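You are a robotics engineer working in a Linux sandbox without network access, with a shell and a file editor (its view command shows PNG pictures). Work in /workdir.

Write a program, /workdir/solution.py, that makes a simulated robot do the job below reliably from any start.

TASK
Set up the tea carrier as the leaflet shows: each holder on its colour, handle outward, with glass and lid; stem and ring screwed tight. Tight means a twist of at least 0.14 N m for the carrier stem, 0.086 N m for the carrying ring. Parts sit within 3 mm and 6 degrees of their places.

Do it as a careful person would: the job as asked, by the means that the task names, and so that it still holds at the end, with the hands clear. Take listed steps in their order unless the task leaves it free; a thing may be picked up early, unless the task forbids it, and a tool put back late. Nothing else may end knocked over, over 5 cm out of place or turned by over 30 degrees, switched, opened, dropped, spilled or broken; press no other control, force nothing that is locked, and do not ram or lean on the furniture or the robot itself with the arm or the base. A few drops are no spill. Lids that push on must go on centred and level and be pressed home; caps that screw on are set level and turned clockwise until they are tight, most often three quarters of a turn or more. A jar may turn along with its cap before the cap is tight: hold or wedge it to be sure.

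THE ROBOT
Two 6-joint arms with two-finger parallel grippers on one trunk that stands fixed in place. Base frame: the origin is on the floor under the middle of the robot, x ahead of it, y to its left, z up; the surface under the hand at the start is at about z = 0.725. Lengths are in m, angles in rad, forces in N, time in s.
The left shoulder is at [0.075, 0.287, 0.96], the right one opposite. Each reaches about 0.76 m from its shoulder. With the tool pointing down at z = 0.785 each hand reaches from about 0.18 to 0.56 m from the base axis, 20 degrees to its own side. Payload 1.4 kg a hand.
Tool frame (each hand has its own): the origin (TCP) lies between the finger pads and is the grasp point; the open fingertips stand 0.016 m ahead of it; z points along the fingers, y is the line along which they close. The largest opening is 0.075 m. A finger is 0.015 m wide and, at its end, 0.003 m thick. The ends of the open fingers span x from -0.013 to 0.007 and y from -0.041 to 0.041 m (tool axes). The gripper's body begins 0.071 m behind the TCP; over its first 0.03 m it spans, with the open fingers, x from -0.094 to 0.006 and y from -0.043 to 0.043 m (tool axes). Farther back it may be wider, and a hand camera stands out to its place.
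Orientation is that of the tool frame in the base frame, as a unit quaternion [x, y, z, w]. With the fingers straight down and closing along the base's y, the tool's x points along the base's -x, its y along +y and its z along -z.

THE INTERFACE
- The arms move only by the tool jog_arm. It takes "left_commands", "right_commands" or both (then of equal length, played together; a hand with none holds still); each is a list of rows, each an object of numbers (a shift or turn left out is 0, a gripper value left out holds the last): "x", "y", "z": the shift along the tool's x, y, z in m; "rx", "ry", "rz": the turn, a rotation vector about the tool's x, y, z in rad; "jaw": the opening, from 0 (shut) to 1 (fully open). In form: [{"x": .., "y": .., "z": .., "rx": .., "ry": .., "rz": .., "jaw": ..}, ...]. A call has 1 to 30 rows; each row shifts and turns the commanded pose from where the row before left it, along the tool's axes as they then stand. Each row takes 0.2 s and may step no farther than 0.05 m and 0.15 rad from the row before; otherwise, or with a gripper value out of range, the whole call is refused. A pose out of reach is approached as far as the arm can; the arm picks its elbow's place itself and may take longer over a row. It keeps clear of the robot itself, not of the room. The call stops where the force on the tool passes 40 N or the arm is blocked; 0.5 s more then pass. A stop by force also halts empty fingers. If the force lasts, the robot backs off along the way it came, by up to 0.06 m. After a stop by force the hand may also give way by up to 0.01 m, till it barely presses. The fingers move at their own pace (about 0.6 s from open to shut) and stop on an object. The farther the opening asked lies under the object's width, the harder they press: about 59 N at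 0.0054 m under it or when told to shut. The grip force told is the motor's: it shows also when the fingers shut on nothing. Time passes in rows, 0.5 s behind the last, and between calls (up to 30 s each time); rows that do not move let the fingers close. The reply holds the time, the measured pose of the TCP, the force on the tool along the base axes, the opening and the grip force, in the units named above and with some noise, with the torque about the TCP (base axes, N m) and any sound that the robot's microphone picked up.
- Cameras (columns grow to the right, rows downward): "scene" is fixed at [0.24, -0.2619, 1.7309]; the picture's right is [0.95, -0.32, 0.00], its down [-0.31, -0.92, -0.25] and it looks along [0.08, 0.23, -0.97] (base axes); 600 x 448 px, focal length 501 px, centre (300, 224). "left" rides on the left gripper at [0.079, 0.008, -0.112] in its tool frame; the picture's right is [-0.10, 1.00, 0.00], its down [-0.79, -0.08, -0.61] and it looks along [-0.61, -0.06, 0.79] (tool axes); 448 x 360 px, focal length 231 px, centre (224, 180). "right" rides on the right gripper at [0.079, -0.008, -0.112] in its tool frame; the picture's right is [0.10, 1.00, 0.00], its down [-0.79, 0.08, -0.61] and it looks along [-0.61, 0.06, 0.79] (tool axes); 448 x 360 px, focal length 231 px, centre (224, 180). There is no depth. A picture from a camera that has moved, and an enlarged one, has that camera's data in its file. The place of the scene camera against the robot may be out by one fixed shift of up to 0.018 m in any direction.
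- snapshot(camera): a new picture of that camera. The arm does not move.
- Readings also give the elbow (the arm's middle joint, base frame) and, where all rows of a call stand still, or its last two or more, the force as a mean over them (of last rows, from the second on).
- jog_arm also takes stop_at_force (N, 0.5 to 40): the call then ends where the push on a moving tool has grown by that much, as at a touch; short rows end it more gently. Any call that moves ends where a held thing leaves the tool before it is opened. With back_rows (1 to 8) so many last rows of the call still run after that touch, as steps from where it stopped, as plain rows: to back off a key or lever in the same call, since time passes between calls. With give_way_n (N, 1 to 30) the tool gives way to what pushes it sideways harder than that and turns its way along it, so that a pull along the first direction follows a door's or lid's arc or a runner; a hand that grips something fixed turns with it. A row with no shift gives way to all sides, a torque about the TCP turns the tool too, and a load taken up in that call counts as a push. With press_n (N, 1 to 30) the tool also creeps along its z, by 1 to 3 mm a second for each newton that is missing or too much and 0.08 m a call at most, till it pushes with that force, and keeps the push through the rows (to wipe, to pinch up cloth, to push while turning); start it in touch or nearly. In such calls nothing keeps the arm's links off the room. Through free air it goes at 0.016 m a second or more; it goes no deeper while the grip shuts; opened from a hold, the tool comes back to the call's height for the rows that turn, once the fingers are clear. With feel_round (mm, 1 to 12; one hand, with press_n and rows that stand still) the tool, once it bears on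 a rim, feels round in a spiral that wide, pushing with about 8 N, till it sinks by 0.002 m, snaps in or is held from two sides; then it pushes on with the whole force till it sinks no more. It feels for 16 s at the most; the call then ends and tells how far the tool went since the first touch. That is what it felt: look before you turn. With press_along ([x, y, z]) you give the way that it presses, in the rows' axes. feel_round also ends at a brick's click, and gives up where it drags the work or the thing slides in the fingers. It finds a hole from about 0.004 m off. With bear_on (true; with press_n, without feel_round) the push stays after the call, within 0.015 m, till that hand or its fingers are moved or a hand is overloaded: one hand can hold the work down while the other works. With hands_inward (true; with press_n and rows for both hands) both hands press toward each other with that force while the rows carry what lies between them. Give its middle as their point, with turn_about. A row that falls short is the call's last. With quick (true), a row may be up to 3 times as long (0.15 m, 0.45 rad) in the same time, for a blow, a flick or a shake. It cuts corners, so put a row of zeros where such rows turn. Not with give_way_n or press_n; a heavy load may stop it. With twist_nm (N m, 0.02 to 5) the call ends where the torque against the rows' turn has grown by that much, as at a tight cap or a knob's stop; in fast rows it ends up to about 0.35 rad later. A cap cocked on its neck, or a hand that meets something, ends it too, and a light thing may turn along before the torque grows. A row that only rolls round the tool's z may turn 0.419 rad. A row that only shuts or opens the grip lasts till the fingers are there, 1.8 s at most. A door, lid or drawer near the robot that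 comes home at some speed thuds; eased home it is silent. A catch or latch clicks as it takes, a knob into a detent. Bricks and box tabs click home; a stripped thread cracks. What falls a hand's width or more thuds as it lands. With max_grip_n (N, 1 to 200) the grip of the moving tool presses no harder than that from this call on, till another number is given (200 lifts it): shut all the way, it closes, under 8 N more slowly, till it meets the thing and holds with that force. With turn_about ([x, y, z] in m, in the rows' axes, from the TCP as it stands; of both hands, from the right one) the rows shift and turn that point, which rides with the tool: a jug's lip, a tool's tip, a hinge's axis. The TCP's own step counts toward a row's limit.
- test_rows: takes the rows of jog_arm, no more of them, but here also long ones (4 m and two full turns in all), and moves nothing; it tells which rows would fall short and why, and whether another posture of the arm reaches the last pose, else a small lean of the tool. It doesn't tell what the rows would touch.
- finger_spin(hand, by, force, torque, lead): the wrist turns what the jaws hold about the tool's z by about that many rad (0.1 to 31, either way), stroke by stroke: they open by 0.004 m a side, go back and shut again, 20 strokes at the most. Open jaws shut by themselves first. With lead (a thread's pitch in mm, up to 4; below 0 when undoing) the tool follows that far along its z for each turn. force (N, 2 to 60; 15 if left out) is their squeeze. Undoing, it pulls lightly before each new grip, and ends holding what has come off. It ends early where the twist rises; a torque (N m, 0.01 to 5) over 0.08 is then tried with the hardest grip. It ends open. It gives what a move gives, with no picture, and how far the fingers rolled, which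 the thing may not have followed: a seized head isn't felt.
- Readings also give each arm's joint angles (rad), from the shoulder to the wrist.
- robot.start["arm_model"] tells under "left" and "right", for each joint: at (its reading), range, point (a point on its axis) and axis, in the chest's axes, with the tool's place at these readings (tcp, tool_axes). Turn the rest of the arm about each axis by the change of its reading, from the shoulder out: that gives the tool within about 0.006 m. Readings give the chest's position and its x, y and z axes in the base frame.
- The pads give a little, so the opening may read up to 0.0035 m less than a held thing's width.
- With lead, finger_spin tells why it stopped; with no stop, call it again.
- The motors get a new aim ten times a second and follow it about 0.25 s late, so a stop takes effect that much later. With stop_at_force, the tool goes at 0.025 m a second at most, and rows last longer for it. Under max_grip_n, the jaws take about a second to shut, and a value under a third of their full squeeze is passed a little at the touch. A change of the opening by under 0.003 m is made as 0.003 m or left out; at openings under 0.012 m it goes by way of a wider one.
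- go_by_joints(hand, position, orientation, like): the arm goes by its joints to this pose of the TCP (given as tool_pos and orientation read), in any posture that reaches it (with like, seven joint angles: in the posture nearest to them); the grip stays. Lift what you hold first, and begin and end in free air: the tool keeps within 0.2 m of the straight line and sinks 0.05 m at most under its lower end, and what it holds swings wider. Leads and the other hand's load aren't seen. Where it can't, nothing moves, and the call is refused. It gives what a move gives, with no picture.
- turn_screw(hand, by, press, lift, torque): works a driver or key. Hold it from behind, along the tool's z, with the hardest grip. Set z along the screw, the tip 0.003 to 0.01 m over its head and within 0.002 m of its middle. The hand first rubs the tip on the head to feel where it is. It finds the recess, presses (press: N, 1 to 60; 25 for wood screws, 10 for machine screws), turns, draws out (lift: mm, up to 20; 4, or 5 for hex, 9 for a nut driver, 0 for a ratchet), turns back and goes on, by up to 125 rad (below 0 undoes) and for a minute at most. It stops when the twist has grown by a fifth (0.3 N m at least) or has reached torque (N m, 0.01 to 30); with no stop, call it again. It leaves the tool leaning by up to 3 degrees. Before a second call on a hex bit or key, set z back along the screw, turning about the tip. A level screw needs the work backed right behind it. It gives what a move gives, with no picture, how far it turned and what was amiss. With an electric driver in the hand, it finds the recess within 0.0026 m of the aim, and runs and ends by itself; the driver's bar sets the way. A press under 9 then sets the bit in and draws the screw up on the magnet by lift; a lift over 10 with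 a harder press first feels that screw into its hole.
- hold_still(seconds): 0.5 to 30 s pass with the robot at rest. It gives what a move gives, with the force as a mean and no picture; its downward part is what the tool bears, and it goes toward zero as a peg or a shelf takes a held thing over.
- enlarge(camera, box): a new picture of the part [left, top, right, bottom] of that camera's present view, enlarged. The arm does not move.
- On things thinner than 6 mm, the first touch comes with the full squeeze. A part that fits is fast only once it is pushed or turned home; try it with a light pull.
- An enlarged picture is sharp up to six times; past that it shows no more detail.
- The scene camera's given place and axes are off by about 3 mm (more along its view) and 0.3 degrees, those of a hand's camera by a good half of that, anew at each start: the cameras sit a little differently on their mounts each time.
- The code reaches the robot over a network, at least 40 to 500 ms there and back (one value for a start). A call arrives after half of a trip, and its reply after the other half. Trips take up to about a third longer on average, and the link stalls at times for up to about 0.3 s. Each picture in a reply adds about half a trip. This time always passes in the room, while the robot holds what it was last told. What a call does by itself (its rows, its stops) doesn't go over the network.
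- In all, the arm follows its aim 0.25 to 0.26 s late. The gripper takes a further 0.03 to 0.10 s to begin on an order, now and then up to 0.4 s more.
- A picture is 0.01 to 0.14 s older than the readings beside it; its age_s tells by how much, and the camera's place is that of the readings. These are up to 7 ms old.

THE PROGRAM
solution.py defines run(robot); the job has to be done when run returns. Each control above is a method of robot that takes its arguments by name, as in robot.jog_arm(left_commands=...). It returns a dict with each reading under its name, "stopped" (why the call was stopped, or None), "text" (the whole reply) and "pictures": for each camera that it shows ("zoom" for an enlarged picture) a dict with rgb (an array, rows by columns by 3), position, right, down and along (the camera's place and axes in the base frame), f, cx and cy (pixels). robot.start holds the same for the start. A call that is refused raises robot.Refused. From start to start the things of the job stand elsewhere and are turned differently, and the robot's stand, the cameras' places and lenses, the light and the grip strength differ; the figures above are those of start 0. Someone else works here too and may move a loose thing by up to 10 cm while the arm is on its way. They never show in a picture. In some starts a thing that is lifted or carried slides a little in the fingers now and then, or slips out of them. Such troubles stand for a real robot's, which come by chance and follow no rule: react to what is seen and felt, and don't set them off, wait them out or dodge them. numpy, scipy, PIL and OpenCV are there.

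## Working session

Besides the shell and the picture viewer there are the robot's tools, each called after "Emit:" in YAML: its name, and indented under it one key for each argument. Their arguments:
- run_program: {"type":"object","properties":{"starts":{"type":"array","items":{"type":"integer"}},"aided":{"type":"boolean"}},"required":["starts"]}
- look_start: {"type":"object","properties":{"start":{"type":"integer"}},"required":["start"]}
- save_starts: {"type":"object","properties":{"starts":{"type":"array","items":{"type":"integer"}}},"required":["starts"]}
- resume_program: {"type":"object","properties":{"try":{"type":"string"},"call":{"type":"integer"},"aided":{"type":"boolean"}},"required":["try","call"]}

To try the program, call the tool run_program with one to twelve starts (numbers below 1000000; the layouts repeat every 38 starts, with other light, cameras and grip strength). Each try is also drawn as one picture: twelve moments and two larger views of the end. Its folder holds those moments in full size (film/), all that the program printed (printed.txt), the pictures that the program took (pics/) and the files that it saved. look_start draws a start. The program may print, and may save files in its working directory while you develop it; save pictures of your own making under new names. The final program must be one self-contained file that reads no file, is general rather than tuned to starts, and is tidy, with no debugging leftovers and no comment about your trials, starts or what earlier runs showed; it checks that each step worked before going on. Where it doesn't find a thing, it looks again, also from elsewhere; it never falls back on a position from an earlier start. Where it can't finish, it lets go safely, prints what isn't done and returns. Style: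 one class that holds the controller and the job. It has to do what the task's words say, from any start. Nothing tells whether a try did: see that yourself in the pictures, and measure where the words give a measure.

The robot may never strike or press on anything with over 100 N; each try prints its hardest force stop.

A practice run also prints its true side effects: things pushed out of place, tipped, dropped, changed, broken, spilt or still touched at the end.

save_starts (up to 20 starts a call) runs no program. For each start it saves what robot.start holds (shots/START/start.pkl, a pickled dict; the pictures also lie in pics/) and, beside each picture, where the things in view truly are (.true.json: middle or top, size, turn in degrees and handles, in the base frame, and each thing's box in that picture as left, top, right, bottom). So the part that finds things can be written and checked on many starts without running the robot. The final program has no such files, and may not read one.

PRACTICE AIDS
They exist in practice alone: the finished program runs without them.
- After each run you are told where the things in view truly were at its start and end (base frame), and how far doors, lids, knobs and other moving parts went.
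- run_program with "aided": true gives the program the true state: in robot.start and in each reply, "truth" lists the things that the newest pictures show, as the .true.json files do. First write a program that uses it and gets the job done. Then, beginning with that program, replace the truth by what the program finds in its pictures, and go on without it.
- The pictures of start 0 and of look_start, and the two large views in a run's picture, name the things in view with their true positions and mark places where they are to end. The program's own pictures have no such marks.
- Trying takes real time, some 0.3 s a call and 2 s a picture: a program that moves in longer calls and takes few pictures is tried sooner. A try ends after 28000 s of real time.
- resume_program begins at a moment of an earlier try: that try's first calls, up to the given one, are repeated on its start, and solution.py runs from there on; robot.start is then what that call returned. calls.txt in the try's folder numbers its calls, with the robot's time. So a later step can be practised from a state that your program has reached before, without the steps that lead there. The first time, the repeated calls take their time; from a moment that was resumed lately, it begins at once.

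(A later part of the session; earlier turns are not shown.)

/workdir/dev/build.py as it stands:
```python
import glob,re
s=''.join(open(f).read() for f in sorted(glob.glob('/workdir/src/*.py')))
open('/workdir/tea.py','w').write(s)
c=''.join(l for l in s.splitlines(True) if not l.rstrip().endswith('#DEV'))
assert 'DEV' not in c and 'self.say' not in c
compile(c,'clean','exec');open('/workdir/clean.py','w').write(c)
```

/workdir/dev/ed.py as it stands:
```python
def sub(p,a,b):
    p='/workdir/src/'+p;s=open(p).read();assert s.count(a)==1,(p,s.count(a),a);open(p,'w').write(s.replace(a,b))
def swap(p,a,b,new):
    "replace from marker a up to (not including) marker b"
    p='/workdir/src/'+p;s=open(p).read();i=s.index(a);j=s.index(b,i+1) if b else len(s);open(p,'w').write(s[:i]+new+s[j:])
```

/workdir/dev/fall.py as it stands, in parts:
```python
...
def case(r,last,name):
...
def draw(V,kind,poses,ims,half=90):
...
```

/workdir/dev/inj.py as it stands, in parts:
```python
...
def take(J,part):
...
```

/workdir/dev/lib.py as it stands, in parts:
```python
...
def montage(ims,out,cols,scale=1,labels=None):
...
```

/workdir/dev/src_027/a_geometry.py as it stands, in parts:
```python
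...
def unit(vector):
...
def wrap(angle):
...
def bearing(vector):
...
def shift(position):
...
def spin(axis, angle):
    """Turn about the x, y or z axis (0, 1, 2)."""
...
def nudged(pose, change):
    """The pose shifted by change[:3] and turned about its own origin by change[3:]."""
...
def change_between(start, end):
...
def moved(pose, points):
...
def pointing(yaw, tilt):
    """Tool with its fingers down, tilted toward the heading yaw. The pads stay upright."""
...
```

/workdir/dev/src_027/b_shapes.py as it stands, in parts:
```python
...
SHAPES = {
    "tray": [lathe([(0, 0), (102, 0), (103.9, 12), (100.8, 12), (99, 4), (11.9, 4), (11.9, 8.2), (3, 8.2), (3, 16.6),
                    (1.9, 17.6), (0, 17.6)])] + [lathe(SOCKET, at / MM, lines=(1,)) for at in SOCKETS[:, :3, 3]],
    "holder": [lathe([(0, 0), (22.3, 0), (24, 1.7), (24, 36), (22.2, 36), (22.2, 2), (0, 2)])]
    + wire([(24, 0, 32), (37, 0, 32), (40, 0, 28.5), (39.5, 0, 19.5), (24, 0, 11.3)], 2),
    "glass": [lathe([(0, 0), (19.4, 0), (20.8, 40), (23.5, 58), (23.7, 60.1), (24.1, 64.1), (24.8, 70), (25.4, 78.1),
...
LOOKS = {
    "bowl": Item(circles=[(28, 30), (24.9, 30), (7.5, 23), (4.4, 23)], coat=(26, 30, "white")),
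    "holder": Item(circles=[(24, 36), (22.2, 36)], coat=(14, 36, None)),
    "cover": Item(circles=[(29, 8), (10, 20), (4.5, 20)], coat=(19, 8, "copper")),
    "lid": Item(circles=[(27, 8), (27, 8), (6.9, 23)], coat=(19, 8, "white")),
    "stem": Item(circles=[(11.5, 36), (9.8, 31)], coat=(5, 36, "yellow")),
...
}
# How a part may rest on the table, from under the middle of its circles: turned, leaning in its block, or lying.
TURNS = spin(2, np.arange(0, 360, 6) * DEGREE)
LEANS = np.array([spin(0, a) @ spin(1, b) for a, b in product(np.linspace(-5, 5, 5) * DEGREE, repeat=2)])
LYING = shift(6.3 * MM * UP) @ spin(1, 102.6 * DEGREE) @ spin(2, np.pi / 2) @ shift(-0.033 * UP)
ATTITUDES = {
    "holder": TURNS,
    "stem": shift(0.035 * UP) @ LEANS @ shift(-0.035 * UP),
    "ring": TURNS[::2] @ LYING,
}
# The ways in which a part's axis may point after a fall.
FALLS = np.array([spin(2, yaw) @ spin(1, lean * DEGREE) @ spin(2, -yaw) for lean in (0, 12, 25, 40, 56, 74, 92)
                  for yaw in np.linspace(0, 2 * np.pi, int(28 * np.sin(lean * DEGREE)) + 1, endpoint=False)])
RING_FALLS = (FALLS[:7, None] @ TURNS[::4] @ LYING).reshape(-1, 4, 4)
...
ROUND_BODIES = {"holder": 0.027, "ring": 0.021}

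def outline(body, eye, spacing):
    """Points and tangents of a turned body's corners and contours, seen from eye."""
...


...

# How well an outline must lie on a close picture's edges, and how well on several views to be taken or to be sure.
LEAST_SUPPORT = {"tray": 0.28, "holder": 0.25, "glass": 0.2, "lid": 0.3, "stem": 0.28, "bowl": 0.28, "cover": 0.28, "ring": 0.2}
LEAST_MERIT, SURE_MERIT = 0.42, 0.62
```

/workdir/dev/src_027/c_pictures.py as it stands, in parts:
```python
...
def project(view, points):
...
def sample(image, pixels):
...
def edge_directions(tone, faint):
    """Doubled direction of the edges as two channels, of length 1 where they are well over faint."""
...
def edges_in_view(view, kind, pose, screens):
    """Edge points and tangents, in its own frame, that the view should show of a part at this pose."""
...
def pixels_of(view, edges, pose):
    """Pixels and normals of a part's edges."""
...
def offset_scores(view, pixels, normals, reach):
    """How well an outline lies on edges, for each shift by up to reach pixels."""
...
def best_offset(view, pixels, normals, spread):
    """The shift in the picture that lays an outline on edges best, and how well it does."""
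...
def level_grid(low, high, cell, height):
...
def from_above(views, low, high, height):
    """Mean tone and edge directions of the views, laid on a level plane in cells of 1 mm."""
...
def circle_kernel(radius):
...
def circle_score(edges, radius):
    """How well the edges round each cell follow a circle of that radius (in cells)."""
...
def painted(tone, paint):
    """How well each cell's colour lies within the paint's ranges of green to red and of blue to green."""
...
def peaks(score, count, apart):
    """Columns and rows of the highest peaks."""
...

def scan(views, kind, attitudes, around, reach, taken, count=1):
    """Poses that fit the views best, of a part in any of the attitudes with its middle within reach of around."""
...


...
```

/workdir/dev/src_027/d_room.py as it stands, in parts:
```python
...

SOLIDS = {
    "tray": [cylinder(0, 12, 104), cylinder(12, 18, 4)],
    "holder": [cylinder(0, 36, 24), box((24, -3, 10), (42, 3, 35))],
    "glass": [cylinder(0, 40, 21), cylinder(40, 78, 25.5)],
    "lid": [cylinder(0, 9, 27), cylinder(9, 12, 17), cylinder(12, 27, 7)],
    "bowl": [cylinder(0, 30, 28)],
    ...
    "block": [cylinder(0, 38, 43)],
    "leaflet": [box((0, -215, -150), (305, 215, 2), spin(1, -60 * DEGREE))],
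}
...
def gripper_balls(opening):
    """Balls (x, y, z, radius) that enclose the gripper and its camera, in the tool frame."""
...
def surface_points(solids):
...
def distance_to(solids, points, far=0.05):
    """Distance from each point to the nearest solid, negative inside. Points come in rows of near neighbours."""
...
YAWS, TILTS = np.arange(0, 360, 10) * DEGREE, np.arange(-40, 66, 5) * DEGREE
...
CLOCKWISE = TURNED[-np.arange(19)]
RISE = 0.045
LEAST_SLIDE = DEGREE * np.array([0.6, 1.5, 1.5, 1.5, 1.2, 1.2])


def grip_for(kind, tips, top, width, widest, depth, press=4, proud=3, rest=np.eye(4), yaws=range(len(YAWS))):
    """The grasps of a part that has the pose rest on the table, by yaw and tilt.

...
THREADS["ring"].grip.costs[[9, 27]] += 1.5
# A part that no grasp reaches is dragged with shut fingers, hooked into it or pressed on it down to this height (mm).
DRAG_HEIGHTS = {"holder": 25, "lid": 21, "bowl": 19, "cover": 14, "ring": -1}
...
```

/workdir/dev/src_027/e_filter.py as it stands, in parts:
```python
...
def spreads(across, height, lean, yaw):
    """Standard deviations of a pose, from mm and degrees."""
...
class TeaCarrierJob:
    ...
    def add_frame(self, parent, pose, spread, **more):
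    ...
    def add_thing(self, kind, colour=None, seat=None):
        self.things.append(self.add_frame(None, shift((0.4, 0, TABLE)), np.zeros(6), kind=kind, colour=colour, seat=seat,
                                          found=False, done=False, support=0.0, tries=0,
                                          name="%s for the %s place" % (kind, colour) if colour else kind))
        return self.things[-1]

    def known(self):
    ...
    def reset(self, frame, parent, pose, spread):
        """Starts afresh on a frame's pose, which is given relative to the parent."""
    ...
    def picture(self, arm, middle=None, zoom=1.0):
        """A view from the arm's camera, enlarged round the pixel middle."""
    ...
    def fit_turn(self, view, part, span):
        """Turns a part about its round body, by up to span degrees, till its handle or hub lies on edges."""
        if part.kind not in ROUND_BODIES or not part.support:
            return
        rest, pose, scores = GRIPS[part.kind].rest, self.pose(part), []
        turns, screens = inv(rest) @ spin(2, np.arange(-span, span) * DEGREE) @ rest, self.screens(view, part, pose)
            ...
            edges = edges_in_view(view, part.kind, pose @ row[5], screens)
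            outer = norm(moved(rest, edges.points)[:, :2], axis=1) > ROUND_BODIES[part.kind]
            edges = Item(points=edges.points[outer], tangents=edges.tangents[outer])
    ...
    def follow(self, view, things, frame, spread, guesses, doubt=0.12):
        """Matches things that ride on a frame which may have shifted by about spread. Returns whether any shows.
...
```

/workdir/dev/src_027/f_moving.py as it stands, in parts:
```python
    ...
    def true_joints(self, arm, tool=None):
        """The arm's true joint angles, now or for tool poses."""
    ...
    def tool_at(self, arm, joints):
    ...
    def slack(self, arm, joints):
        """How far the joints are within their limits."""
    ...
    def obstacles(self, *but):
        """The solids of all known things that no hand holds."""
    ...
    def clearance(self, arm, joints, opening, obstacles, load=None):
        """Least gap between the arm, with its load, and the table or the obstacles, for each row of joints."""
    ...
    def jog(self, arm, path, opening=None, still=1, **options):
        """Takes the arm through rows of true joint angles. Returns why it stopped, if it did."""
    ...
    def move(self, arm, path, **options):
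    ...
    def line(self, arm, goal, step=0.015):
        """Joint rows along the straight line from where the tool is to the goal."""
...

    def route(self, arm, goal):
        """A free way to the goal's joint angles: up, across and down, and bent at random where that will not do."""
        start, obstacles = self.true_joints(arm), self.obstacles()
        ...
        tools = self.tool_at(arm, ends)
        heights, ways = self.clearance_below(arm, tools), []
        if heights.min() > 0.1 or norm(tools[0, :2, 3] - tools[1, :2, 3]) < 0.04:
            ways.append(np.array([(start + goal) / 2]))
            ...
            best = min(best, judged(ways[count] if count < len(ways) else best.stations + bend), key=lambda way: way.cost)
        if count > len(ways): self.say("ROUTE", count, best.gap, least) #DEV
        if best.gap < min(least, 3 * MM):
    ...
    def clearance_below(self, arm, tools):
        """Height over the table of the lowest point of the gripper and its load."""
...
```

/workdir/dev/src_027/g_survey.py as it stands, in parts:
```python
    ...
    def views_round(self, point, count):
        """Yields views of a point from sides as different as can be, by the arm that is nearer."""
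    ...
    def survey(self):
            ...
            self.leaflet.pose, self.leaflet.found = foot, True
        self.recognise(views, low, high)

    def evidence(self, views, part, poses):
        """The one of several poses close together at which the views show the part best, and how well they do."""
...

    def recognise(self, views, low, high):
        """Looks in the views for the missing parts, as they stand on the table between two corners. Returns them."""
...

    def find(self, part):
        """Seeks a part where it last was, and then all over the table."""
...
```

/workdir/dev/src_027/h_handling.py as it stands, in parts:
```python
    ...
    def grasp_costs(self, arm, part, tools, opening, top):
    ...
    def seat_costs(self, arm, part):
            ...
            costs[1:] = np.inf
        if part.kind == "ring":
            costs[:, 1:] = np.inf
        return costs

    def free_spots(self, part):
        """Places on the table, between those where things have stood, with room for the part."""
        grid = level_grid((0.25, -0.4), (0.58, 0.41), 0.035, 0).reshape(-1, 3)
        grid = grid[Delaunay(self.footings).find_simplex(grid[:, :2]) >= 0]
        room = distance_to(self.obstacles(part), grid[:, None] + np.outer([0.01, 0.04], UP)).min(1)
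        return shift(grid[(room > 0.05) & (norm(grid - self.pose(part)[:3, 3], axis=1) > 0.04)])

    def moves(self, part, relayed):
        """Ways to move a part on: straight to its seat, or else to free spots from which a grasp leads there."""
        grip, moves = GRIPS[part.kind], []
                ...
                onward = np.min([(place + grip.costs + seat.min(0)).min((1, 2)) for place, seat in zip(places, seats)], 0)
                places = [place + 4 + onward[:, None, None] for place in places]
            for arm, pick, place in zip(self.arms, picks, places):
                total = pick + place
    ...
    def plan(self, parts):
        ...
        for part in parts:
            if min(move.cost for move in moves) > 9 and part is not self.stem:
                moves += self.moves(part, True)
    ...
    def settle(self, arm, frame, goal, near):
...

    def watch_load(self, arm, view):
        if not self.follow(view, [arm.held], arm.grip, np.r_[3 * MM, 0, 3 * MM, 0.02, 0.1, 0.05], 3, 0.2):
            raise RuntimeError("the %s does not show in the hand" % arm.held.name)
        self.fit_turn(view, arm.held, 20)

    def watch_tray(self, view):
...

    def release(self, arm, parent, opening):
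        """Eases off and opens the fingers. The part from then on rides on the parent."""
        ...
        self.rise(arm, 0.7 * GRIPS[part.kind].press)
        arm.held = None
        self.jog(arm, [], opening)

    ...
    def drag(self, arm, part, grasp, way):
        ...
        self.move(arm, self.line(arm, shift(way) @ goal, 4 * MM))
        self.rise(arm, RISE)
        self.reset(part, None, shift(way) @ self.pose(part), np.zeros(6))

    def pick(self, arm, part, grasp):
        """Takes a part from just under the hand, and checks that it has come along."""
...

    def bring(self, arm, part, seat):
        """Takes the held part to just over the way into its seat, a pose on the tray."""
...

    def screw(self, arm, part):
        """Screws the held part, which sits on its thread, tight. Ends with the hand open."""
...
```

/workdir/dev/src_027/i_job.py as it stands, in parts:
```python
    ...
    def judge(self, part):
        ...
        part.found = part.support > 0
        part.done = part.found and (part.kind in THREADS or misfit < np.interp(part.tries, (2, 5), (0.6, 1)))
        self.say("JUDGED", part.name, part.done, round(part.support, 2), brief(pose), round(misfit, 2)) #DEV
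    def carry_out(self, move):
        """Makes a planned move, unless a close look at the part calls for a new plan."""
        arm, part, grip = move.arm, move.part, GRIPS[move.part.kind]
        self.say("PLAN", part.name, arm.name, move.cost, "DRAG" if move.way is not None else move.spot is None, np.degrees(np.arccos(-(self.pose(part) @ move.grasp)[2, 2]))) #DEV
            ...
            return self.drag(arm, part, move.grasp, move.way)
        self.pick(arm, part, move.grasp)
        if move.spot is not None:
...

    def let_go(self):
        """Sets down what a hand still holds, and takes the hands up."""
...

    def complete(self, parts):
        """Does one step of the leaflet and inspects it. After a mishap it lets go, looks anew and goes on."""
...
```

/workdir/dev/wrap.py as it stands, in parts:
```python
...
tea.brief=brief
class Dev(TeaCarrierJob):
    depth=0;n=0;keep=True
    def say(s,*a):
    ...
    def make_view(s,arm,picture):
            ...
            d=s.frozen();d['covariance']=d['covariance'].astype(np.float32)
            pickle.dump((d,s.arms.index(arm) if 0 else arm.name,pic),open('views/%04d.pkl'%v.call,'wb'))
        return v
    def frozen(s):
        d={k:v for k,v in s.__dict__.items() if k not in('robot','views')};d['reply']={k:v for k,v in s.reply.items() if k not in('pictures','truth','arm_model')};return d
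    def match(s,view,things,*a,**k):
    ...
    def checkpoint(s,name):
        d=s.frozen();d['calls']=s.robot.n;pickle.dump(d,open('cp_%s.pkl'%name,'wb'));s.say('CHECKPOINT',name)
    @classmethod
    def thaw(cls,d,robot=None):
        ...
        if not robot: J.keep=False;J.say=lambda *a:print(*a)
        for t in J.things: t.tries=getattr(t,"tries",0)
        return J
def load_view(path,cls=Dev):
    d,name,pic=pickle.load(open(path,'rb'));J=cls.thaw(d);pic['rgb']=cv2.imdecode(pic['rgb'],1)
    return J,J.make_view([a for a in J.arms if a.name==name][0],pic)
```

```bash
cd /workdir/dev; cat > e1.py <<'E'
from ed import *
import re
# ---- shapes
sub('b_shapes.py','"stem": shift(0.035 * UP) @ LEANS','"stem": shift(0.04 * UP) @ LEANS')
swap('b_shapes.py',"# The ways in which a part's axis may point after a fall.","def outline(",'''

def leaning(leans, step):
    """Attitudes at these leans toward all sides, about step degrees apart."""
    return np.array([spin(2, yaw) @ spin(1, lean) @ spin(2, -yaw) for lean in DEGREE * np.array(leans)
                     for yaw in np.linspace(0, 2 * np.pi, int(360 / step * np.sin(lean)) + 1, endpoint=False)])


# The attitudes in which a part is sought after a fall. Long ones that lie on their side take finer steps.
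TUMBLED = leaning((0, 12, 25, 40, 56, 74, 90), 13)
FALLS = {
    "glass": np.r_[TUMBLED, leaning([85.6], 4)],
    "stem": np.r_[TUMBLED[:7], leaning((80, 88.4), 2.5)],
    "ring": np.r_[(TUMBLED[:7, None] @ TURNS[::4] @ LYING).reshape(-1, 4, 4), TURNS[:30:2]],
}


''')
sub('b_shapes.py','@ LYING,\n}\n\n\ndef leaning','@ LYING,\n}\n\n\ndef leaning') if 0 else None
swap('b_shapes.py',"\n\n# How well an outline must lie",None,'\n\n')
sub('b_shapes.py',"# How a part may rest on the table, from",'''# How well a part's outline must lie on the edges of a close picture, and of several views if it has fallen.
LEAST_SUPPORT = {"tray": 0.28, "holder": 0.25, "glass": 0.2, "lid": 0.3, "stem": 0.28, "bowl": 0.28, "cover": 0.28, "ring": 0.2}
LEAST_FALLEN = {"holder": 0.46, "glass": 0.35, "lid": 0.5, "stem": 0.42, "bowl": 0.48, "cover": 0.48, "ring": 0.48}
# How a part may rest on the table, from''')
# ---- pictures
swap('c_pictures.py','def scan(',None,'''def paint_at(view, paint, points):
    """How well the paint shows close to each point."""
    return sample(cv2.dilate(cv2.blur(painted(view.tone, paint), (5, 5)), np.ones((15, 15))), project(view, points))


def scan(views, part, attitudes, around, reach, taken, count=1):
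    """Poses that fit the views best, of a part in any of the attitudes with its middle within reach of around.

    The part has to rest on the table or be close to one of the solids that are taken."""
    corners = surface_points(SOLIDS[part.kind])
    centred, attitudes = shift(-corners[:, 2].mean() * UP), shift(-attitudes[:, :3, 3]) @ attitudes
    across, up = np.arange(-reach, reach, 2 * MM), np.arange(-min(reach, 0.051), min(reach, 0.051), 3 * MM)
    grid = around + np.stack(np.meshgrid(up, across, across, indexing="ij")[::-1], -1).reshape(len(up), -1, 3)
    offsets = [project(view, grid) - project(view, around) for view in views]
    room = distance_to(taken, grid)
    propped = room < norm(moved(centred, corners), axis=1).max()
    weight = (room > 0) * (1 + np.mean([paint_at(view, part.paint, grid) for view in views], 0))
    best, which = np.zeros(room.shape), np.zeros(room.shape, int)
    for k, pose in enumerate(shift(around) @ attitudes @ centred):
        total, lowest = np.zeros(room.shape), up[:, None] + moved(pose, corners)[:, 2].min() - TABLE
        for view, offset in zip(views, offsets):
            edges, most = edges_in_view(view, part.kind, pose, ()), int(min(abs(offset).max(), 200)) + 2
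            if len(edges.points) >= 15:
                scores = offset_scores(view, *pixels_of(view, edges, pose), most)
                total += sample(cv2.dilate(scores, np.ones((3, 3))), offset + most)
        total *= weight * (lowest > -7 * MM) * (propped | (lowest < 5 * MM))
        best, which = np.maximum(total, best), np.where(total > best, k, which)
    cells = [row * len(across) + column for column, row in peaks(best.max(0).reshape(len(across), -1), count, 12)]
    cells = [(best[:, cell].argmax(), cell) for cell in cells]
    return [Item(middle=grid[cell], pose=shift(grid[cell]) @ attitudes[which[cell]] @ centred) for cell in cells]


def fallen_poses(views, part, point, taken):
    """The likeliest poses, if its paint shows there, of a part that has come to rest anyhow near a point on the table."""
    falls, poses = FALLS.get(part.kind, TUMBLED), []
    for rough in scan(views, part, falls, point + 0.055 * UP, 0.13, taken, 3):
        fit = scan(views, part, falls, rough.middle, 0.012, taken)[0]
        for step in (6 * DEGREE, 3 * DEGREE, 2 * DEGREE):
            near = np.array([nudged(fit.pose, np.r_[0, 0, 0, turn]) for turn in product((0, -step, step), repeat=3)])
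            fit = scan(views, part, near, fit.middle, 0.006, taken)[0]
        if part.paint == "clear" or np.mean([paint_at(view, part.paint, fit.middle[None]) for view in views]) > 0.3:
            poses.append(fit.pose)
    return poses


''')
# ---- grips
swap('d_room.py','def grip_for(','# A part that no grasp reaches','''def grip_for(kind, tips, top, width, widest, depth, press=4, proud=3, rest=np.eye(4), yaws=range(len(YAWS)), body=None):
    """The grasps of a part that has the pose rest on the table, by yaw and tilt.

    In mm: to what height the fingertips reach down from what top, the part's width there and at most above,
    how deep it sinks into its place, how far it is pressed on, how proud of its seat it may seem to stop and,
    if its turn matters, the radius of its round body."""
    bite = MM * np.c_[-3 + 7 * np.clip(TILTS / 0.8, -1, 1), 0 * TILTS, 12 + 0 * TILTS]
    poses = pointing(*np.meshgrid(YAWS, TILTS, indexing="ij")) @ shift(-bite)
    lowest = moved(poses, MM * np.array([(7, 0, 16), (-13, 0, 16)]))[..., 2].min(-1)
    poses[..., 2, 3] += tips * MM - lowest
    poses = inv(rest) @ poses
    balls = np.vstack([gripper_balls((widest + more) * MM) for more in (6, 16)])
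    gaps = (distance_to(SOLIDS[kind], moved(poses, balls[:, :3])) - balls[:, 3]).min(-1)
    usable = (gaps > 2 * MM) & np.isin(range(len(YAWS)), yaws)[:, None]
    return Item(poses=poses, costs=np.where(usable, (TILTS / 0.6) ** 2, np.inf), rest=rest, width=width * MM,
                height=moved(inv(rest), (tips + 8) * MM * UP)[2], hover=(top - tips + 4) * MM,
                wide=(widest + 16) * MM, loose=(widest + 8) * MM, depth=depth * MM, press=press * MM, proud=proud * MM,
                axis=abs(rest[2, :3]).argmax(), body=body and body * MM)


GRIPS = {
    "holder": grip_for("holder", 15, 36, 48, 48, 8, body=27),
    "glass": grip_for("glass", 54, 78, 49, 51, 32, proud=6),
    "lid": grip_for("lid", 15.5, 27, 14, 14, 2.5, press=1.5, proud=3.5),
    "stem": grip_for("stem", 109, 125, 28, 28, 5.5),
    "bowl": grip_for("bowl", 8, 30, 56, 56, 55),
    "cover": grip_for("cover", 10.5, 20, 20, 20, 30),
    "ring": grip_for("ring", 25, 52, 38, 38, 6, yaws=(9, 27), body=12),
}
LYING_RING = grip_for("ring", 0.5, 24, 38, 38, 6, rest=LYING, body=21)
# Of the parts that screw on: the grasps for turning, how high over its seat the thread starts, and the twist to
# reach (N m). The ring is best taken by its flat faces, square or a little ahead, else across its loop.
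THREADS = {
    "stem": Item(grip=GRIPS["stem"], start=4 * MM, twist=0.27),
    "ring": Item(grip=grip_for("ring", 25, 52, 38, 38, 0, yaws=(0, 9, 15, 16, 17, 18, 27, 33, 34, 35)), start=5 * MM, twist=0.22),
}
THREADS["ring"].grip.costs[[9, 27]] += 1.5
''')
sub('d_room.py','RISE = 0.045\n','RISE, LOW = 0.045, 0.022\n')
for f in ('e_filter.py','h_handling.py','i_job.py'):
    p='/workdir/src/'+f;s=open(p).read();s=s.replace('GRIPS[part.kind]','part.grip').replace('GRIPS[move.part.kind]','move.part.grip');open(p,'w').write(s)
sub('e_filter.py','''        self.things.append(self.add_frame(None, shift((0.4, 0, TABLE)), np.zeros(6), kind=kind, colour=colour, seat=seat,
                                          found=False, done=False, support=0.0, tries=0,
                                          name="%s for the %s place" % (kind, colour) if colour else kind))
        return self.things[-1]
''','''        thing = self.add_frame(None, shift((0.4, 0, TABLE)), np.zeros(6), kind=kind, seat=seat, grip=GRIPS.get(kind),
                               paint=kind in LOOKS and (LOOKS[kind].coat[2] or colour), found=False, done=False,
                               support=0.0, tries=0, name="%s for the %s place" % (kind, colour) if colour else kind)
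        self.things.append(thing)
        return thing
''')
sub('e_filter.py','if part.kind not in ROUND_BODIES or not part.support:','if not part.grip.body or not part.support:')
sub('e_filter.py','> ROUND_BODIES[part.kind]','> part.grip.body')
# ---- moving
sub('f_moving.py','''        heights, ways = self.clearance_below(arm, tools), []
        if heights.min() > 0.1 or''','''        heights, ways = self.clearance_below(arm, tools), [self.low_way(arm, ends, obstacles)] if arm.held else []
        if heights.min() > 0.1 or''')
sub('f_moving.py','''    def route(self, arm, goal):
        """A free way to the goal's joint angles: up, across and down, and bent at random where that will not do."""''','''    def low_way(self, arm, ends, obstacles):
        """Stations between two postures, along which the load stays as low as the things beneath it allow."""
        first, last = self.tool_at(arm, ends)[:, :3, 3]
        count = int(max(norm((last - first)[:2]) / 0.02, abs(ends[1] - ends[0]).max() / 0.15)) + 3
        tools = self.tool_at(arm, np.linspace(*ends, count))
        tools[:, :3, 3] = np.linspace(first, last, count)
        heights = self.clearance_below(arm, tools)
        aside, height = np.array(list(product(np.linspace(-0.06, 0.06, 7), np.arange(LOW, max(heights.max(), 0.11) + 0.04, 0.013)))).T
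        offsets = np.outer(aside, unit(np.cross(UP, last - first))) + np.outer(height, UP)
        joints = self.true_joints(arm, shift(offsets - heights[:, None, None] * UP) @ tools[:, None])
        gaps = self.clearance(arm, joints.reshape(-1, 6), arm.opening, obstacles, arm.held).reshape(count, -1)
        costs = height + 20 * np.maximum(0.02 - gaps, 0) + 9 * (self.slack(arm, joints) < 0)
        costs[[0, -1]] += 99 * abs(aside) + 3 * abs(height - heights[[0, -1], None])
        steps, origins = 60 * ((offsets[:, None] - offsets) ** 2).sum(-1), []
        for k in range(1, count):
            origins.append((costs[k - 1] + steps).argmin(1))
            costs[k] += (costs[k - 1] + steps).min(1)
        cells = [costs[-1].argmin()]
        for origin in origins[::-1]:
            cells.insert(0, origin[cells[0]])
        self.say("  low", (height[cells] * 1e3).round().astype(int), (aside[cells] * 100).round().astype(int), round(gaps[range(count), cells].min() * 1e3)) #DEV
        return joints[range(count), cells]

    def route(self, arm, goal):
        """A free way to the goal's joint angles: low with a load, else up, across and down, else bent at random."""''')
sub('f_moving.py','''        if count > len(ways): self.say''','''        if count > len(ways) or (arm.held and count > 1): self.say''')
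# ---- survey
sub('g_survey.py','''        self.recognise(views, low, high)
''','''        self.recognise(views, self.parts, low, high, 0.3)
        for part in self.parts:
            part.found = part.merit > 0.5
        self.footings = [self.pose(thing)[:2, 3] for thing in self.known() if thing is not self.leaflet]
''')
swap('g_survey.py','    def recognise(','    def find(','''    def register(self, part, pose, spread):
        """Notes a part as found at a pose in the room."""
        part.found, part.grip = True, LYING_RING if part is self.ring and pose[2, 2] < 0.7 else GRIPS[part.kind]
        self.reset(part, None, pose, spread)

    def recognise(self, views, parts, low, high, least):
        """Looks in the views for parts as they stand on the table between two corners. Their merit tells how they fit."""
        levels = {}
        for part in sorted(parts, key=lambda part: list(LOOKS).index(part.kind)):
            look, part.merit = LOOKS[part.kind], 0.0
            levels = {z: levels.get(z) or from_above(views, low, high, z * MM) for z in {z for _, z in look.circles}}
            coat = cv2.filter2D(painted(levels[look.coat[1]][0], part.paint), -1, circle_kernel(look.coat[0])[0])
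            score = sum(circle_score(levels[z][1], r) for r, z in look.circles) / len(look.circles) * np.minimum(0.2 + 1.3 * coat, 1)
            others = self.obstacles(self.block if part is self.stem else part)
            taken = distance_to(others, level_grid(low, high, 4 * MM, 5 * MM)) < 0.012
            score[cv2.resize(taken.astype(np.uint8), None, fx=4, fy=4)[:score.shape[0], :score.shape[1]] > 0] = 0
            for cell in peaks(score, 4, 12):
                if score[cell[::-1]] > max(0.15, 0.7 * score.max()):
                    fit = self.evidence(views, part, shift(np.r_[low + MM * np.array(cell), TABLE]) @ ATTITUDES.get(part.kind, TURNS[:1]))
                    merit = (2 * fit.merit + score[cell[::-1]]) / 3
                    self.say(part.name, cell, score[cell[::-1]], merit) #DEV
                    if merit > max(part.merit, least):
                        part.merit = merit
                        self.register(part, fit.pose, spreads(3, 0.3, 0.3, 4) + spreads(0, 2, 3, 0) * (part.kind in THREADS))
            if part is self.stem and part.found:
                self.block.pose, self.block.found = shift(np.r_[moved(part.pose, 0.035 * UP)[:2], TABLE]), True

    def unexplained(self, view, part):
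        """The view without the leaflet's print and the edges of the known things, save for the part's."""
        edges = view.edges.copy()
        for thing in self.known():
            trace = thing is not part and thing.kind in SHAPES and self.trace(view, thing)
            if trace and len(trace.points) >= 15:
                pixels, normals = pixels_of(view, trace, self.pose(thing))
                pixels, along = pixels + best_offset(view, pixels, normals, 2)[0], 3.5 * normals[:, ::-1] * [-1, 1]
                cv2.polylines(edges, np.round(np.stack([pixels - along, pixels + along], 1)).astype(np.int32), False, (0, 0), 2)
        if self.leaflet.found:
            sheet = moved(self.pose(self.leaflet) @ LEAFLET_SLOPE, np.array(list(product((0.01, 0.15), (-0.2, 0.2), [0]))))
            cv2.fillConvexPoly(edges, cv2.convexHull(project(view, sheet).astype(np.int32)), (0, 0))
        return Item(**{**vars(view), "edges": edges})

    def seek(self, point):
        """Looks closely round a point on the table for the parts that were there or are missing, however they lie."""
        point = np.r_[point[:2], TABLE]
        views = list(self.views_round(point + 0.02 * UP, 4))
        near = [part for part in self.parts if part.found and not part.done and norm(self.pose(part)[:2, 3] - point[:2]) < 0.09]
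        parts = [part for part in near if self.evidence(views, part, [self.pose(part)]).merit < 0.62]
        parts += [part for part in self.parts if not part.found]
        for part in parts:
            part.found = False
        self.recognise(views, parts, point[:2] - 0.15, point[:2] + 0.15, 0.42)
        for part in parts:
            if part.merit < 0.56:
                bare = [self.unexplained(view, part) for view in views]
                for pose in fallen_poses(bare, part, point, self.obstacles(part)) + [self.pose(self.tray) @ part.seat]:
                    fit = self.evidence(bare, part, pose @ TURNS[:None if part.kind == "holder" else 1])
                    self.say("FALLEN", part.name, brief(fit.pose), round(fit.merit, 2), round(part.merit, 2)) #DEV
                    if fit.merit > max(part.merit + 0.08, LEAST_FALLEN[part.kind]):
                        part.merit = fit.merit - 0.08
                        self.register(part, fit.pose, spreads(3, 3, 5, 5))
            self.say("SOUGHT", part.name, part.found, round(part.merit, 2), brief(self.pose(part))) #DEV

''')
sub('d_room.py','SOLIDS = {','LEAFLET_SLOPE = spin(1, -60 * DEGREE)\nSOLIDS = {')
sub('d_room.py','(305, 215, 2), spin(1, -60 * DEGREE))','(305, 215, 2), LEAFLET_SLOPE)')
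# ---- handling
sub('h_handling.py','''        if part.kind == "ring":
            costs[:, 1:]''','''        if grip is LYING_RING:
            costs[:, 1:]''')
swap('h_handling.py','    def free_spots(','    def moves(','''    def free_spots(self, part):
        """The roomiest places on the table for a part, between those where things have stood."""
        grid = level_grid((0.23, -0.44), (0.66, 0.45), 0.01, 0)
        room = np.minimum(*(distance_to(self.obstacles(part), grid + height * UP) for height in (0.01, 0.04)))
        room[Delaunay(self.footings).find_simplex(grid[..., :2]) < 0] = 0
        cells = [cell[::-1] for cell in peaks(room, 30, 4)]
        return shift([grid[cell] for cell in cells if room[cell] >= min(0.042, room.max())])

''')
sub('h_handling.py','''                places = [place + 4 + onward[:, None, None] for place in places]
''','''                unchanged = norm((spot @ spin(2, YAWS) @ grip.rest - self.pose(part))[:, :3] * [0.1, 0.1, 0.1, 1], axis=(1, 2)) < 0.04
                places = [place + (4 + onward + 99 * unchanged)[:, None, None] for place in places]
''')
sub('h_handling.py','''            if min(move.cost for move in moves) > 9 and part is not self.stem:''','''            if min(move.cost for move in moves) > (25 if part is self.stem else 9) and not self.on_thread(part):''')
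swap('h_handling.py','    def pick(','    def bring(','''    def take(self, arm, part, grasp):
        """Takes hold of a part that is just under the hand."""
        hover = part.grip.hover + 0.012 * ((self.pose(part) @ inv(part.grip.rest))[2, 2] < 0.9)
        self.settle(arm, arm, shift(hover * UP) @ self.pose(part) @ grasp, 1.2 * MM)
        self.watch(arm, part)
        self.move(arm, self.line(arm, self.pose(part) @ grasp, 4 * MM))
        self.say("  at", change_between(self.pose(part) @ grasp, self.pose(arm)) * [1e3, 1e3, 1e3, 57, 57, 57]) #DEV
        self.grasp(arm, part)

    def lift(self, arm):
        """Lifts the load till it is clear of the things round it, and checks that it has come along."""
        heights = np.arange(LOW, 0.09, 4 * MM)
        joints = self.true_joints(arm, shift(np.outer(heights, UP)) @ self.pose(arm))
        self.rise(arm, heights[np.minimum(self.clearance(arm, joints, arm.opening, self.obstacles(), arm.held), 0.012).argmax()])
        self.watch_load(arm, self.view_of(arm, arm.held))

''')
sub('h_handling.py','''    def watch_load(self, arm, view):
        if not self.follow(view, [arm.held], arm.grip, np.r_[3 * MM, 0, 3 * MM, 0.02, 0.1, 0.05], 3, 0.2):
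''','''    def watch_load(self, arm, view):
        """Checks how the load sits in the fingers. If it does not show there, it is sought farther along them."""
        if not any(self.follow(view, [arm.held], arm.grip, np.r_[slid, 0, slid, 0.02, turned, 0.05], guesses, 0.2)
                   for slid, turned, guesses in ((3 * MM, 0.1, 3), (0.012, 0.25, 30))):
''')
swap('h_handling.py','    def screw(',None,'''    def on_thread(self, part):
        """Whether a part that screws on is at its place, where it may have caught and must not be lifted."""
        return part.kind in THREADS and norm((self.pose(part, self.tray) - part.seat)[:3, 3] * [1, 1, 0.4]) < 4 * MM

    def screw(self, arm, part):
        """Screws the held part, which sits on its thread, tight. Ends with the hand open."""
        self.reset(part, self.tray, self.pose(part, self.tray), np.zeros(6))
        arm.held, part.grip, running = None, GRIPS[part.kind], [0.0, self.twist(arm, 1)]
        for count in range(40):
            tight = self.stroke(arm, part, running)
            yaw = bearing(self.pose(arm, self.tray)[:3, 1]) + np.pi / 2 * (arm.opening < 0.012)
            self.jog(arm, [], part.grip.wide)
            self.reset(part, self.tray, shift(self.pose(part, self.tray)[2, 3] * UP) @ spin(2, yaw), spreads(0.3, 1, 1, 8))
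            self.watch_tray(self.view_of(arm, part))
            self.say("STROKE", count, part.name, round(part.support, 2), brief(self.pose(part, self.tray)), brief(self.pose(self.tray))) #DEV
            if tight:
                return
            self.reach_back(arm, part)
            self.jog(arm, [], 0.0, max_grip_n=60)
            if arm.opening < 2 * MM:
                part.found = False
                raise RuntimeError("the %s is off its thread" % part.name)
            self.rise(arm, -2 * MM)
        raise RuntimeError("the %s does not get tight" % part.name)

''')
sub('h_handling.py','''    def release(self, arm, parent, opening):''','''    def release(self, arm, parent):''')
sub('h_handling.py','''        arm.held = None
        self.jog(arm, [], opening)''','''        arm.held = None
        self.jog(arm, [], part.grip.loose)''')
sub('h_handling.py','self.release(arm, None, part.grip.loose)','self.release(arm, None)')
# ---- job
sub('i_job.py','''        part.done = part.found and (part.kind in THREADS or misfit < np.interp(part.tries, (2, 5), (0.6, 1)))''','''        part.done = part.found and misfit < (1 if part.kind in THREADS else np.interp(part.tries, (2, 5), (0.6, 1)))''')
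swap('i_job.py','        self.pick(arm, part, move.grasp)','        self.rise(arm, RISE)','''        threaded = self.on_thread(part)
        self.take(arm, part, move.grasp)
        if not threaded:
            self.lift(arm)
            if move.spot is not None:
                return self.set_down(arm, part, move.spot @ move.turn)
            self.insert(arm, part, shift(UP * THREADS[part.kind].start if part.kind in THREADS else 0 * UP) @ part.seat @ move.turn)
        part.tries += 1
        if part.kind in THREADS:
            self.screw(arm, part)
        else:
            self.release(arm, self.tray)
            part.pose[2, 3] = part.seat[2, 3]
''')
swap('i_job.py','    def let_go(','    def complete(','''    def still_holds(self, arm):
        """Whether the load is still between the fingers, and shows there."""
        self.jog(arm, [], 0.0)
        try:
            self.watch_load(arm, self.picture(arm))
        except RuntimeError:
            return False
        return arm.opening > 2 * MM

    def let_go(self):
        """Sets down what a hand still holds, opens it and takes it up."""
        for arm in self.arms:
            part = arm.held
            if part and self.still_holds(arm):
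                self.lift(arm)
                spots = (self.free_spots(part)[:, None] @ spin(2, YAWS)).reshape(1, -1, 4, 4)
                costs = self.grasp_costs(arm, part, spots @ part.grip.rest @ self.pose(arm, part), part.grip.loose, RISE)
                self.set_down(arm, part, spots[0, np.argmin(costs + 10 * norm((spots - self.pose(part))[..., :2, 3], axis=-1))])
            elif part:
                self.reset(part, None, self.pose(part), np.zeros(6))
                arm.held, part.found = None, False
            if not arm.parked:
                if arm.opening > 2 * MM and self.reply[arm.name + "_grip_force"] > 5:
                    self.jog(arm, [], arm.opening + 0.025)
                if self.clearance(arm, self.true_joints(arm)[None], arm.opening, self.obstacles()) < 0.03:
                    self.jog(arm, self.line(arm, shift(RISE * UP) @ self.pose(arm)))

''')
E
python e1.py && python build.py && cat > t26.py <<'E'
from fall import *
ims=[]
for r,last,name,pt in(('027_16',109,'glass green',(.322,-.225)),('027_18',109,'lid blue',(.297,-.171)),('027_17',130,'holder red',(.42,-.09)),('027_4',270,'holder yellow',(.308,.162)),('027_4',349,'holder yellow',(.59,.27)),('027_17',176,'holder red',(.59,-.09)),('027_18',109,'ring',(.297,-.171)),('027_18',147,'ring',(.565,-.085)),('027_16',176,'glass blue',(.42,-.27))):
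    J,V,part=case(r,last,name);t0=time.time()
    bare=[J.unexplained(v,part) for v in V];P=fallen_poses(bare,part,np.r_[pt,TABLE],J.obstacles(part))
    print(r,name,'%.0fs'%(time.time()-t0))
    for p in P: print('  ',brief(p),'lean %.0f'%np.degrees(np.arccos(p[2,2])),round(J.evidence(bare,part,[p]).merit,2))
    if P and len(ims)<12: draw(V,part.kind,P,ims)
montage(ims,'m.png',4,.8,['']*len(ims))
E
python - <<'E'
s=open('/workdir/dev/wrap.py').read()
s=s.replace('''        for t in J.things: t.tries=getattr(t,"tries",0)
''','''        for t in J.things:
            t.tries=getattr(t,"tries",0)
            if not hasattr(t,'paint'): t.paint=t.kind in LOOKS and (LOOKS[t.kind].coat[2] or t.colour);t.grip=LYING_RING if t.kind=='ring' else GRIPS.get(t.kind)
            elif t.grip is not None: t.grip=LYING_RING if t.grip.axis!=2 else GRIPS[t.kind]
''')
s=s.replace('''d={k:v for k,v in s.__dict__.items() if k not in('robot','views')};''','''d={k:v for k,v in s.__dict__.items() if k not in('robot','views','match')};''')
s=s.replace('''            pickle.dump((d,s.arms.index(arm) if 0 else arm.name,pic),open('views/%04d.pkl'%v.call,'wb'))''','''            dump((d,arm.name,pic),'views/%04d.pkl'%v.call)''')
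s=s.replace('''pickle.dump(d,open('cp_%s.pkl'%name,'wb'))''','''dump(d,'cp_%s.pkl'%name)''')
s=s.replace('''class Dev(''','''class Small(pickle.Pickler):
    def reducer_override(s,o):
        if type(o) is Item and hasattr(o,'hover'): return Item,(),{'axis':o.axis}
        return NotImplemented
def dump(o,f):
    with open(f,'wb') as h: Small(h).dump(o)
class Dev(''')
open('/workdir/dev/wrap.py','w').write(s)
E
python t26.py
```

```text
027_16 glass green 29s
   [ 226.3 -227.2  744.3] [-45.1  56.5   4.3] lean 72 0.23
   [ 310.1 -150.   738.3] [ 58.3 -50.4  -5.4] lean 77 0.15
   [ 257.9 -142.8  739.8] [ 12.5 -24.6   0.3] lean 28 0.18
027_18 lid blue 18s
   [ 299.  -173.2  737.3] [-1.  -0.1 -5. ] lean 1 0.78
   [365.6 -89.1 728.6] [11.2  8.9 -2.8] lean 14 0.41
   [ 285.9 -207.2  745. ] [-53.1  57.1  -3. ] lean 78 0.33
027_17 holder red 23s
   [351.3 -56.  722.4] [-0.2  2.  -9. ] lean 2 0.21
   [483.7 -96.9 754.5] [-45.  -61.4  11.2] lean 76 0.39
   [455.2 -67.2 763.1] [-8.6 53.5  5.6] lean 54 0.27
027_4 holder yellow 19s
   [266.1 191.4 745. ] [-92.7   8.8   8.6] lean 93 0.37
027_4 holder yellow 18s
   [613.7 238.5 748.3] [-80.4  27.2  -2. ] lean 85 0.27
   [682.1 255.5 754. ] [-91.   20.5  10.6] lean 93 0.37
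   [541.4 270.7 767.4] [ 5.4 87.9  2.4] lean 88 0.27
027_17 holder red 21s
   [453.7 -91.  774.3] [ 34.1  84.4 -10.9] lean 91 0.37
   [459.5 -94.4 766.7] [28.2 71.5 -5.2] lean 77 0.32
027_18 ring 19s
   [ 342.5 -229.8  738. ] [ 35.2 103.6 101.5] lean 90 0.31
   [ 391.6 -197.1  740.2] [ 82.1 -57.7 -50.5] lean 96 0.29
   [ 388.8 -185.9  740. ] [ 87.4 -44.3 -40.4] lean 95 0.27
027_18 ring 21s
   [681.6 -21.1 740.5] [ 96.5   8.3 -17.4] lean 96 0.2
027_16 glass blue 32s
   [ 432.  -222.   726.4] [0. 0. 6.] lean 0 0.16
   [ 316.1 -267.5  792.2] [-56.3  11.4  -4.9] lean 57 0.19
   [ 363.1 -299.1  739.9] [ 7.5 74.4 -3. ] lean 75 0.22
```

View /workdir/dev/m.png

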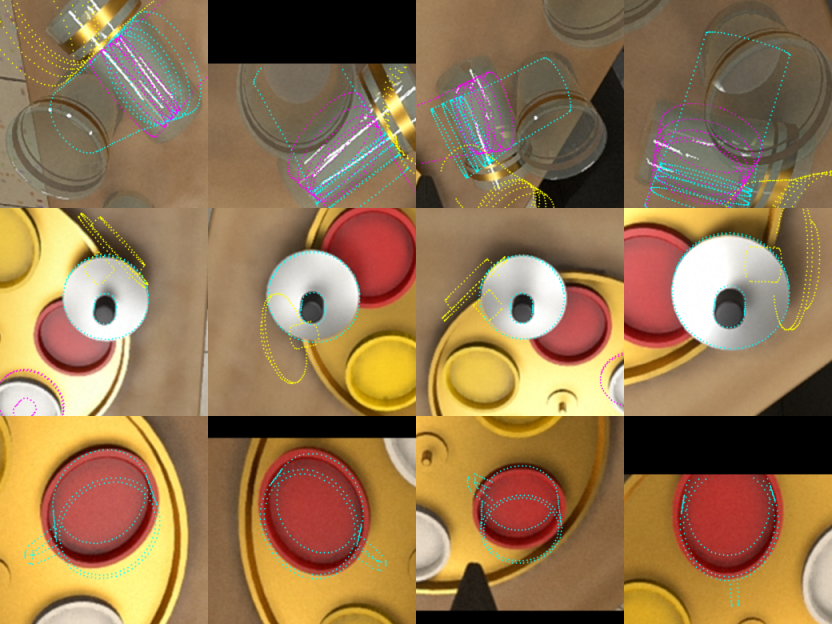

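```bash
cd /workdir/dev; cat > e2.py <<'E'
from ed import *
swap('c_pictures.py','def scan(',None,'''def scan(views, part, attitudes, around, reach, taken):
    """The pose that fits the views best, of a part in any of the attitudes with its middle within reach of around.

    The part has to rest on the table or be close to one of the solids that are taken."""
    corners = surface_points(SOLIDS[part.kind])
    centred, attitudes = shift(-corners[:, 2].mean() * UP), shift(-attitudes[:, :3, 3]) @ attitudes
    steps = np.arange(-reach, reach, 2 * MM)
    grid = around + np.stack(np.meshgrid(steps, steps, steps, indexing="ij")[::-1], -1).reshape(len(steps), -1, 3)
    pixels, room = [project(view, grid) for view in views], distance_to(taken, grid)
    propped = room < norm(moved(centred, corners), axis=1).max()
    weight = (room > 0) * (1 + np.mean([paint_at(view, part.paint, grid) for view in views], 0))
    best = Item(score=-1.0)
    for attitude in attitudes @ centred:
        lowest = grid[:, 0, 2] + moved(attitude, corners)[:, 2].min() - TABLE
        total, middle = np.zeros(room.shape), np.r_[around[:2], grid[abs(lowest).argmin(), 0, 2]]
        for view, places in zip(views, pixels):
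            edges, offsets = edges_in_view(view, part.kind, shift(middle) @ attitude, ()), places - project(view, middle)
            if len(edges.points) >= 15:
                most = int(min(abs(offsets).max(), 200)) + 2
                scores = offset_scores(view, *pixels_of(view, edges, shift(middle) @ attitude), most)
                total += sample(cv2.dilate(scores, np.ones((3, 3))), offsets + most)
        total *= weight * (lowest[:, None] > -7 * MM) * (propped | (lowest[:, None] < 5 * MM))
        if total.max() > best.score:
            middle = grid.reshape(-1, 3)[total.argmax()]
            best = Item(score=total.max(), middle=middle, pose=shift(middle) @ attitude)
    return best


def fallen_poses(views, part, point, taken):
    """The likeliest poses, where its paint shows, of a part that has come to rest anyhow near a point on the table."""
    def painted_at(points):
        return part.paint == "clear" or np.mean([paint_at(view, part.paint, points) for view in views], 0).max() > 0.3

    falls, poses = FALLS.get(part.kind, TUMBLED), []
    tiles = point + np.array(list(product((-0.09, 0, 0.09), (-0.09, 0, 0.09), [0.05])))
    cube = np.array(list(product(np.linspace(-0.045, 0.045, 10), repeat=3)))
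    fits = [scan(views, part, falls, tile, 0.046, taken) for tile in tiles if painted_at(tile + cube)]
    for fit in sorted(fits, key=lambda fit: -fit.score)[:3]:
        fit = scan(views, part, falls, fit.middle, 0.012, taken)
        for step in (6 * DEGREE, 3 * DEGREE, 2 * DEGREE):
            near = np.array([nudged(fit.pose, np.r_[0, 0, 0, turn]) for turn in product((0, -step, step), repeat=3)])
            fit = scan(views, part, near, fit.middle, 0.006, taken)
        poses += [fit.pose] * bool(painted_at(fit.middle[None]))
    return poses


''')
E
python e2.py; python build.py; python t26.py
```

```text
027_16 glass green 99s
   [ 223.  -171.4  737. ] [-41.7  50.6   0.5] lean 66 0.29
   [ 219.7 -232.9  738.1] [-49.5  54.4  -3.6] lean 74 0.23
   [ 383.  -136.6  746.6] [ 22.8 -30.6   0.8] lean 38 0.13
027_18 lid blue 50s
   [ 299.  -173.   737.3] [ 0.  0. -3.] lean 0 0.78
   [369.3 -88.7 729.6] [13.6 -2.5  4.6] lean 14 0.4
   [ 218.3 -232.8  754.4] [  7.3 -74.1  -7.1] lean 74 0.25
027_17 holder red 38s
   [483.8 -99.3 755.8] [-35.6 -71.9  -7. ] lean 80 0.4
   [353.9 -57.  722.4] [-3.   0.4  3.2] lean 3 0.22
   [333.2 -59.4 754.2] [-55.   68.1  -2.1] lean 88 0.22
027_4 holder yellow 52s
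027_4 holder yellow 59s
   [624.4 267.4 748. ] [-91.3  18.9  10.6] lean 93 0.34
   [541.4 270.  766. ] [ 0. 87.  0.] lean 87 0.26
027_17 holder red 19s
   [454.4 -80.7 761.3] [62.1 82.9  8.5] lean 103 0.74
027_18 ring 47s
   [ 342.  -229.3  739.6] [ 42.5 103.8 102.2] lean 92 0.3
   [ 329.2 -232.7  721. ] [  8.1  -6.  148.5] lean 7 0.31
   [ 374.1 -237.2  738. ] [  33.9 -112.6 -121.9] lean 87 0.32
027_18 ring 59s
   [ 478.5 -133.6  725.1] [-9.  -5.3 97.9] lean 9 0.35
   [ 485.2 -129.6  723.2] [-10.   -7.2  90.9] lean 11 0.35
   [680.3 -17.1 740.8] [ 89.6  -1.6 -12. ] lean 89 0.19
027_16 glass blue 75s
   [ 551.6 -213.2  729.6] [-19.7 -22.6  10.6] lean 30 0.1
   [ 487.3 -348.1  775.1] [-28.1  -5.1  -0.1] lean 29 0.01
   [ 359.8 -353.2  731.9] [ 15.6 -38.   -3.9] lean 41 0.05
```

```bash
cd /workdir/dev; cat > t28.py <<'E'
from fall import *
J,V,part=case('027_16',109,'glass green');bare=[J.unexplained(v,part) for v in V];T=J.obstacles(part)
A=leaning([85.6],4);m=np.array([.258,-.189,.748])
for around,reach in((m,.006),(m,.02),(m+[.01,0,.027],.046),(np.array([.232,-.225,.775]),.046),(np.array([.232,-.135,.775]),.046)):
  for AA in(A,TUMBLED):
    f=scan(bare,part,AA,around,reach,T);print(around,reach,round(f.score,2),f.middle*1e3,brief(f.pose),np.mean([paint_at(v,'clear',f.middle[None]) for v in bare]))
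print(surface_points(SOLIDS['glass'])[:,2].mean(),[v.f for v in V])
E
python t28.py
```

```text
[ 0.26 -0.19  0.75] 0.006 3.04 [ 260. -189.  746.] [ 285.7 -217.6  743. ] [-63.6 -57.3   0. ] 1.0
[ 0.26 -0.19  0.75] 0.006 1.83 [ 260. -191.  748.] [ 284.1 -221.2  748. ] [-70.4 -56.1   0. ] 1.0
[ 0.26 -0.19  0.75] 0.02 3.04 [ 260. -189.  746.] [ 285.7 -217.6  743. ] [-63.6 -57.3   0. ] 1.0
[ 0.26 -0.19  0.75] 0.02 1.94 [ 254. -203.  760.] [ 225.6 -226.8  749.4] [-47.6  56.7   0. ] 1.0
[ 0.27 -0.19  0.78] 0.046 2.75 [ 260. -189.  747.] [ 285.7 -217.6  744. ] [-63.6 -57.3   0. ] 1.0
[ 0.27 -0.19  0.78] 0.046 1.95 [ 260. -191.  751.] [ 284.1 -221.2  751. ] [-70.4 -56.1   0. ] 1.0
[ 0.23 -0.23  0.78] 0.046 1.94 [ 252. -207.  763.] [ 224.3 -233.7  760. ] [-59.5  61.6  -0. ] 1.0
[ 0.23 -0.23  0.78] 0.046 1.79 [ 248. -205.  753.] [ 217.8 -229.1  753. ] [-56.1  70.4   0. ] 1.0
[ 0.23 -0.14  0.78] 0.046 1.89 [ 250. -143.  761.] [ 222.3 -169.7  758. ] [-59.5  61.6  -0. ] 0.99939007
[ 0.23 -0.14  0.78] 0.046 2.01 [ 248. -145.  753.] [ 219.6 -168.8  742.4] [-47.6  56.7   0. ] 1.0
0.038588785046728975 [418.0, 414.3, 427.4, 512.4]
```

```bash
cd /workdir/dev; cat > t28.py <<'E'
from fall import *
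def coarse(v,mode):
    if mode==0: return v
    if mode==1:
        e=cv2.GaussianBlur(v.edges,(0,0),2);return Item(**{**vars(v),'edges':e/(norm(e,axis=2,keepdims=True)+.15)})
    k={2:2,3:3,4:3}[mode];d=lambda im:cv2.resize(im,None,fx=1/k,fy=1/k,interpolation=cv2.INTER_AREA)
    e=d(v.edges);tone=d(v.tone);free=d(v.free)
    e=e/(norm(e,axis=2,keepdims=True)+.2) if mode<4 else edge_directions(tone,.012)*free[...,None]
    return Item(**{**vars(v),'edges':e,'tone':tone,'free':free,'f':v.f/k,'centre':(v.centre+.5)/k-.5})
J,V,part=case('027_16',109,'glass green');bare=[J.unexplained(v,part) for v in V];T=J.obstacles(part)
A=leaning([85.6],6)
for mode in range(5):
  C=[coarse(v,mode) for v in bare];t0=time.time();o=[]
  for x,y in product((-.09,0,.09),repeat=2):
    f=scan(C,part,A,np.array([.322+x,-.225+y,.775]),.046,T);o.append('%.2f(%.0f,%.0f)'%(f.score,norm(f.middle-[.26,-.189,.747])*1e3,np.degrees(bearing(f.pose[:3,2]))))
  print(mode,'%.0fs'%(time.time()-t0),*o)
E
python t28.py
```

```text
0 18s 1.43(139,-174) 1.96(27,42) 1.67(50,42) 0.76(140,-12) 1.37(32,-156) 1.66(27,-138) 1.18(229,0) 0.99(106,96) 1.01(154,-60)
1 18s 1.48(122,-174) 2.46(25,42) 1.92(11,132) 1.11(144,-6) 1.84(29,-150) 2.09(27,-138) 1.25(197,-12) 1.37(106,96) 1.47(147,-60)
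2 8s 1.54(99,-150) 2.17(24,42) 1.82(11,132) 1.10(142,0) 1.65(33,-150) 1.80(24,-138) 1.20(185,-108) 1.18(106,102) 1.23(147,-60)
3 7s 1.40(121,162) 2.17(21,42) 2.09(11,132) 1.19(134,-6) 1.66(35,-150) 1.91(27,-138) 1.12(200,-174) 1.29(106,90) 1.38(129,-78)
4 7s 2.02(121,168) 2.78(21,42) 2.54(73,60) 1.65(117,-174) 2.05(35,-150) 2.31(27,-138) 1.38(184,66) 1.71(156,24) 2.05(141,54)
```

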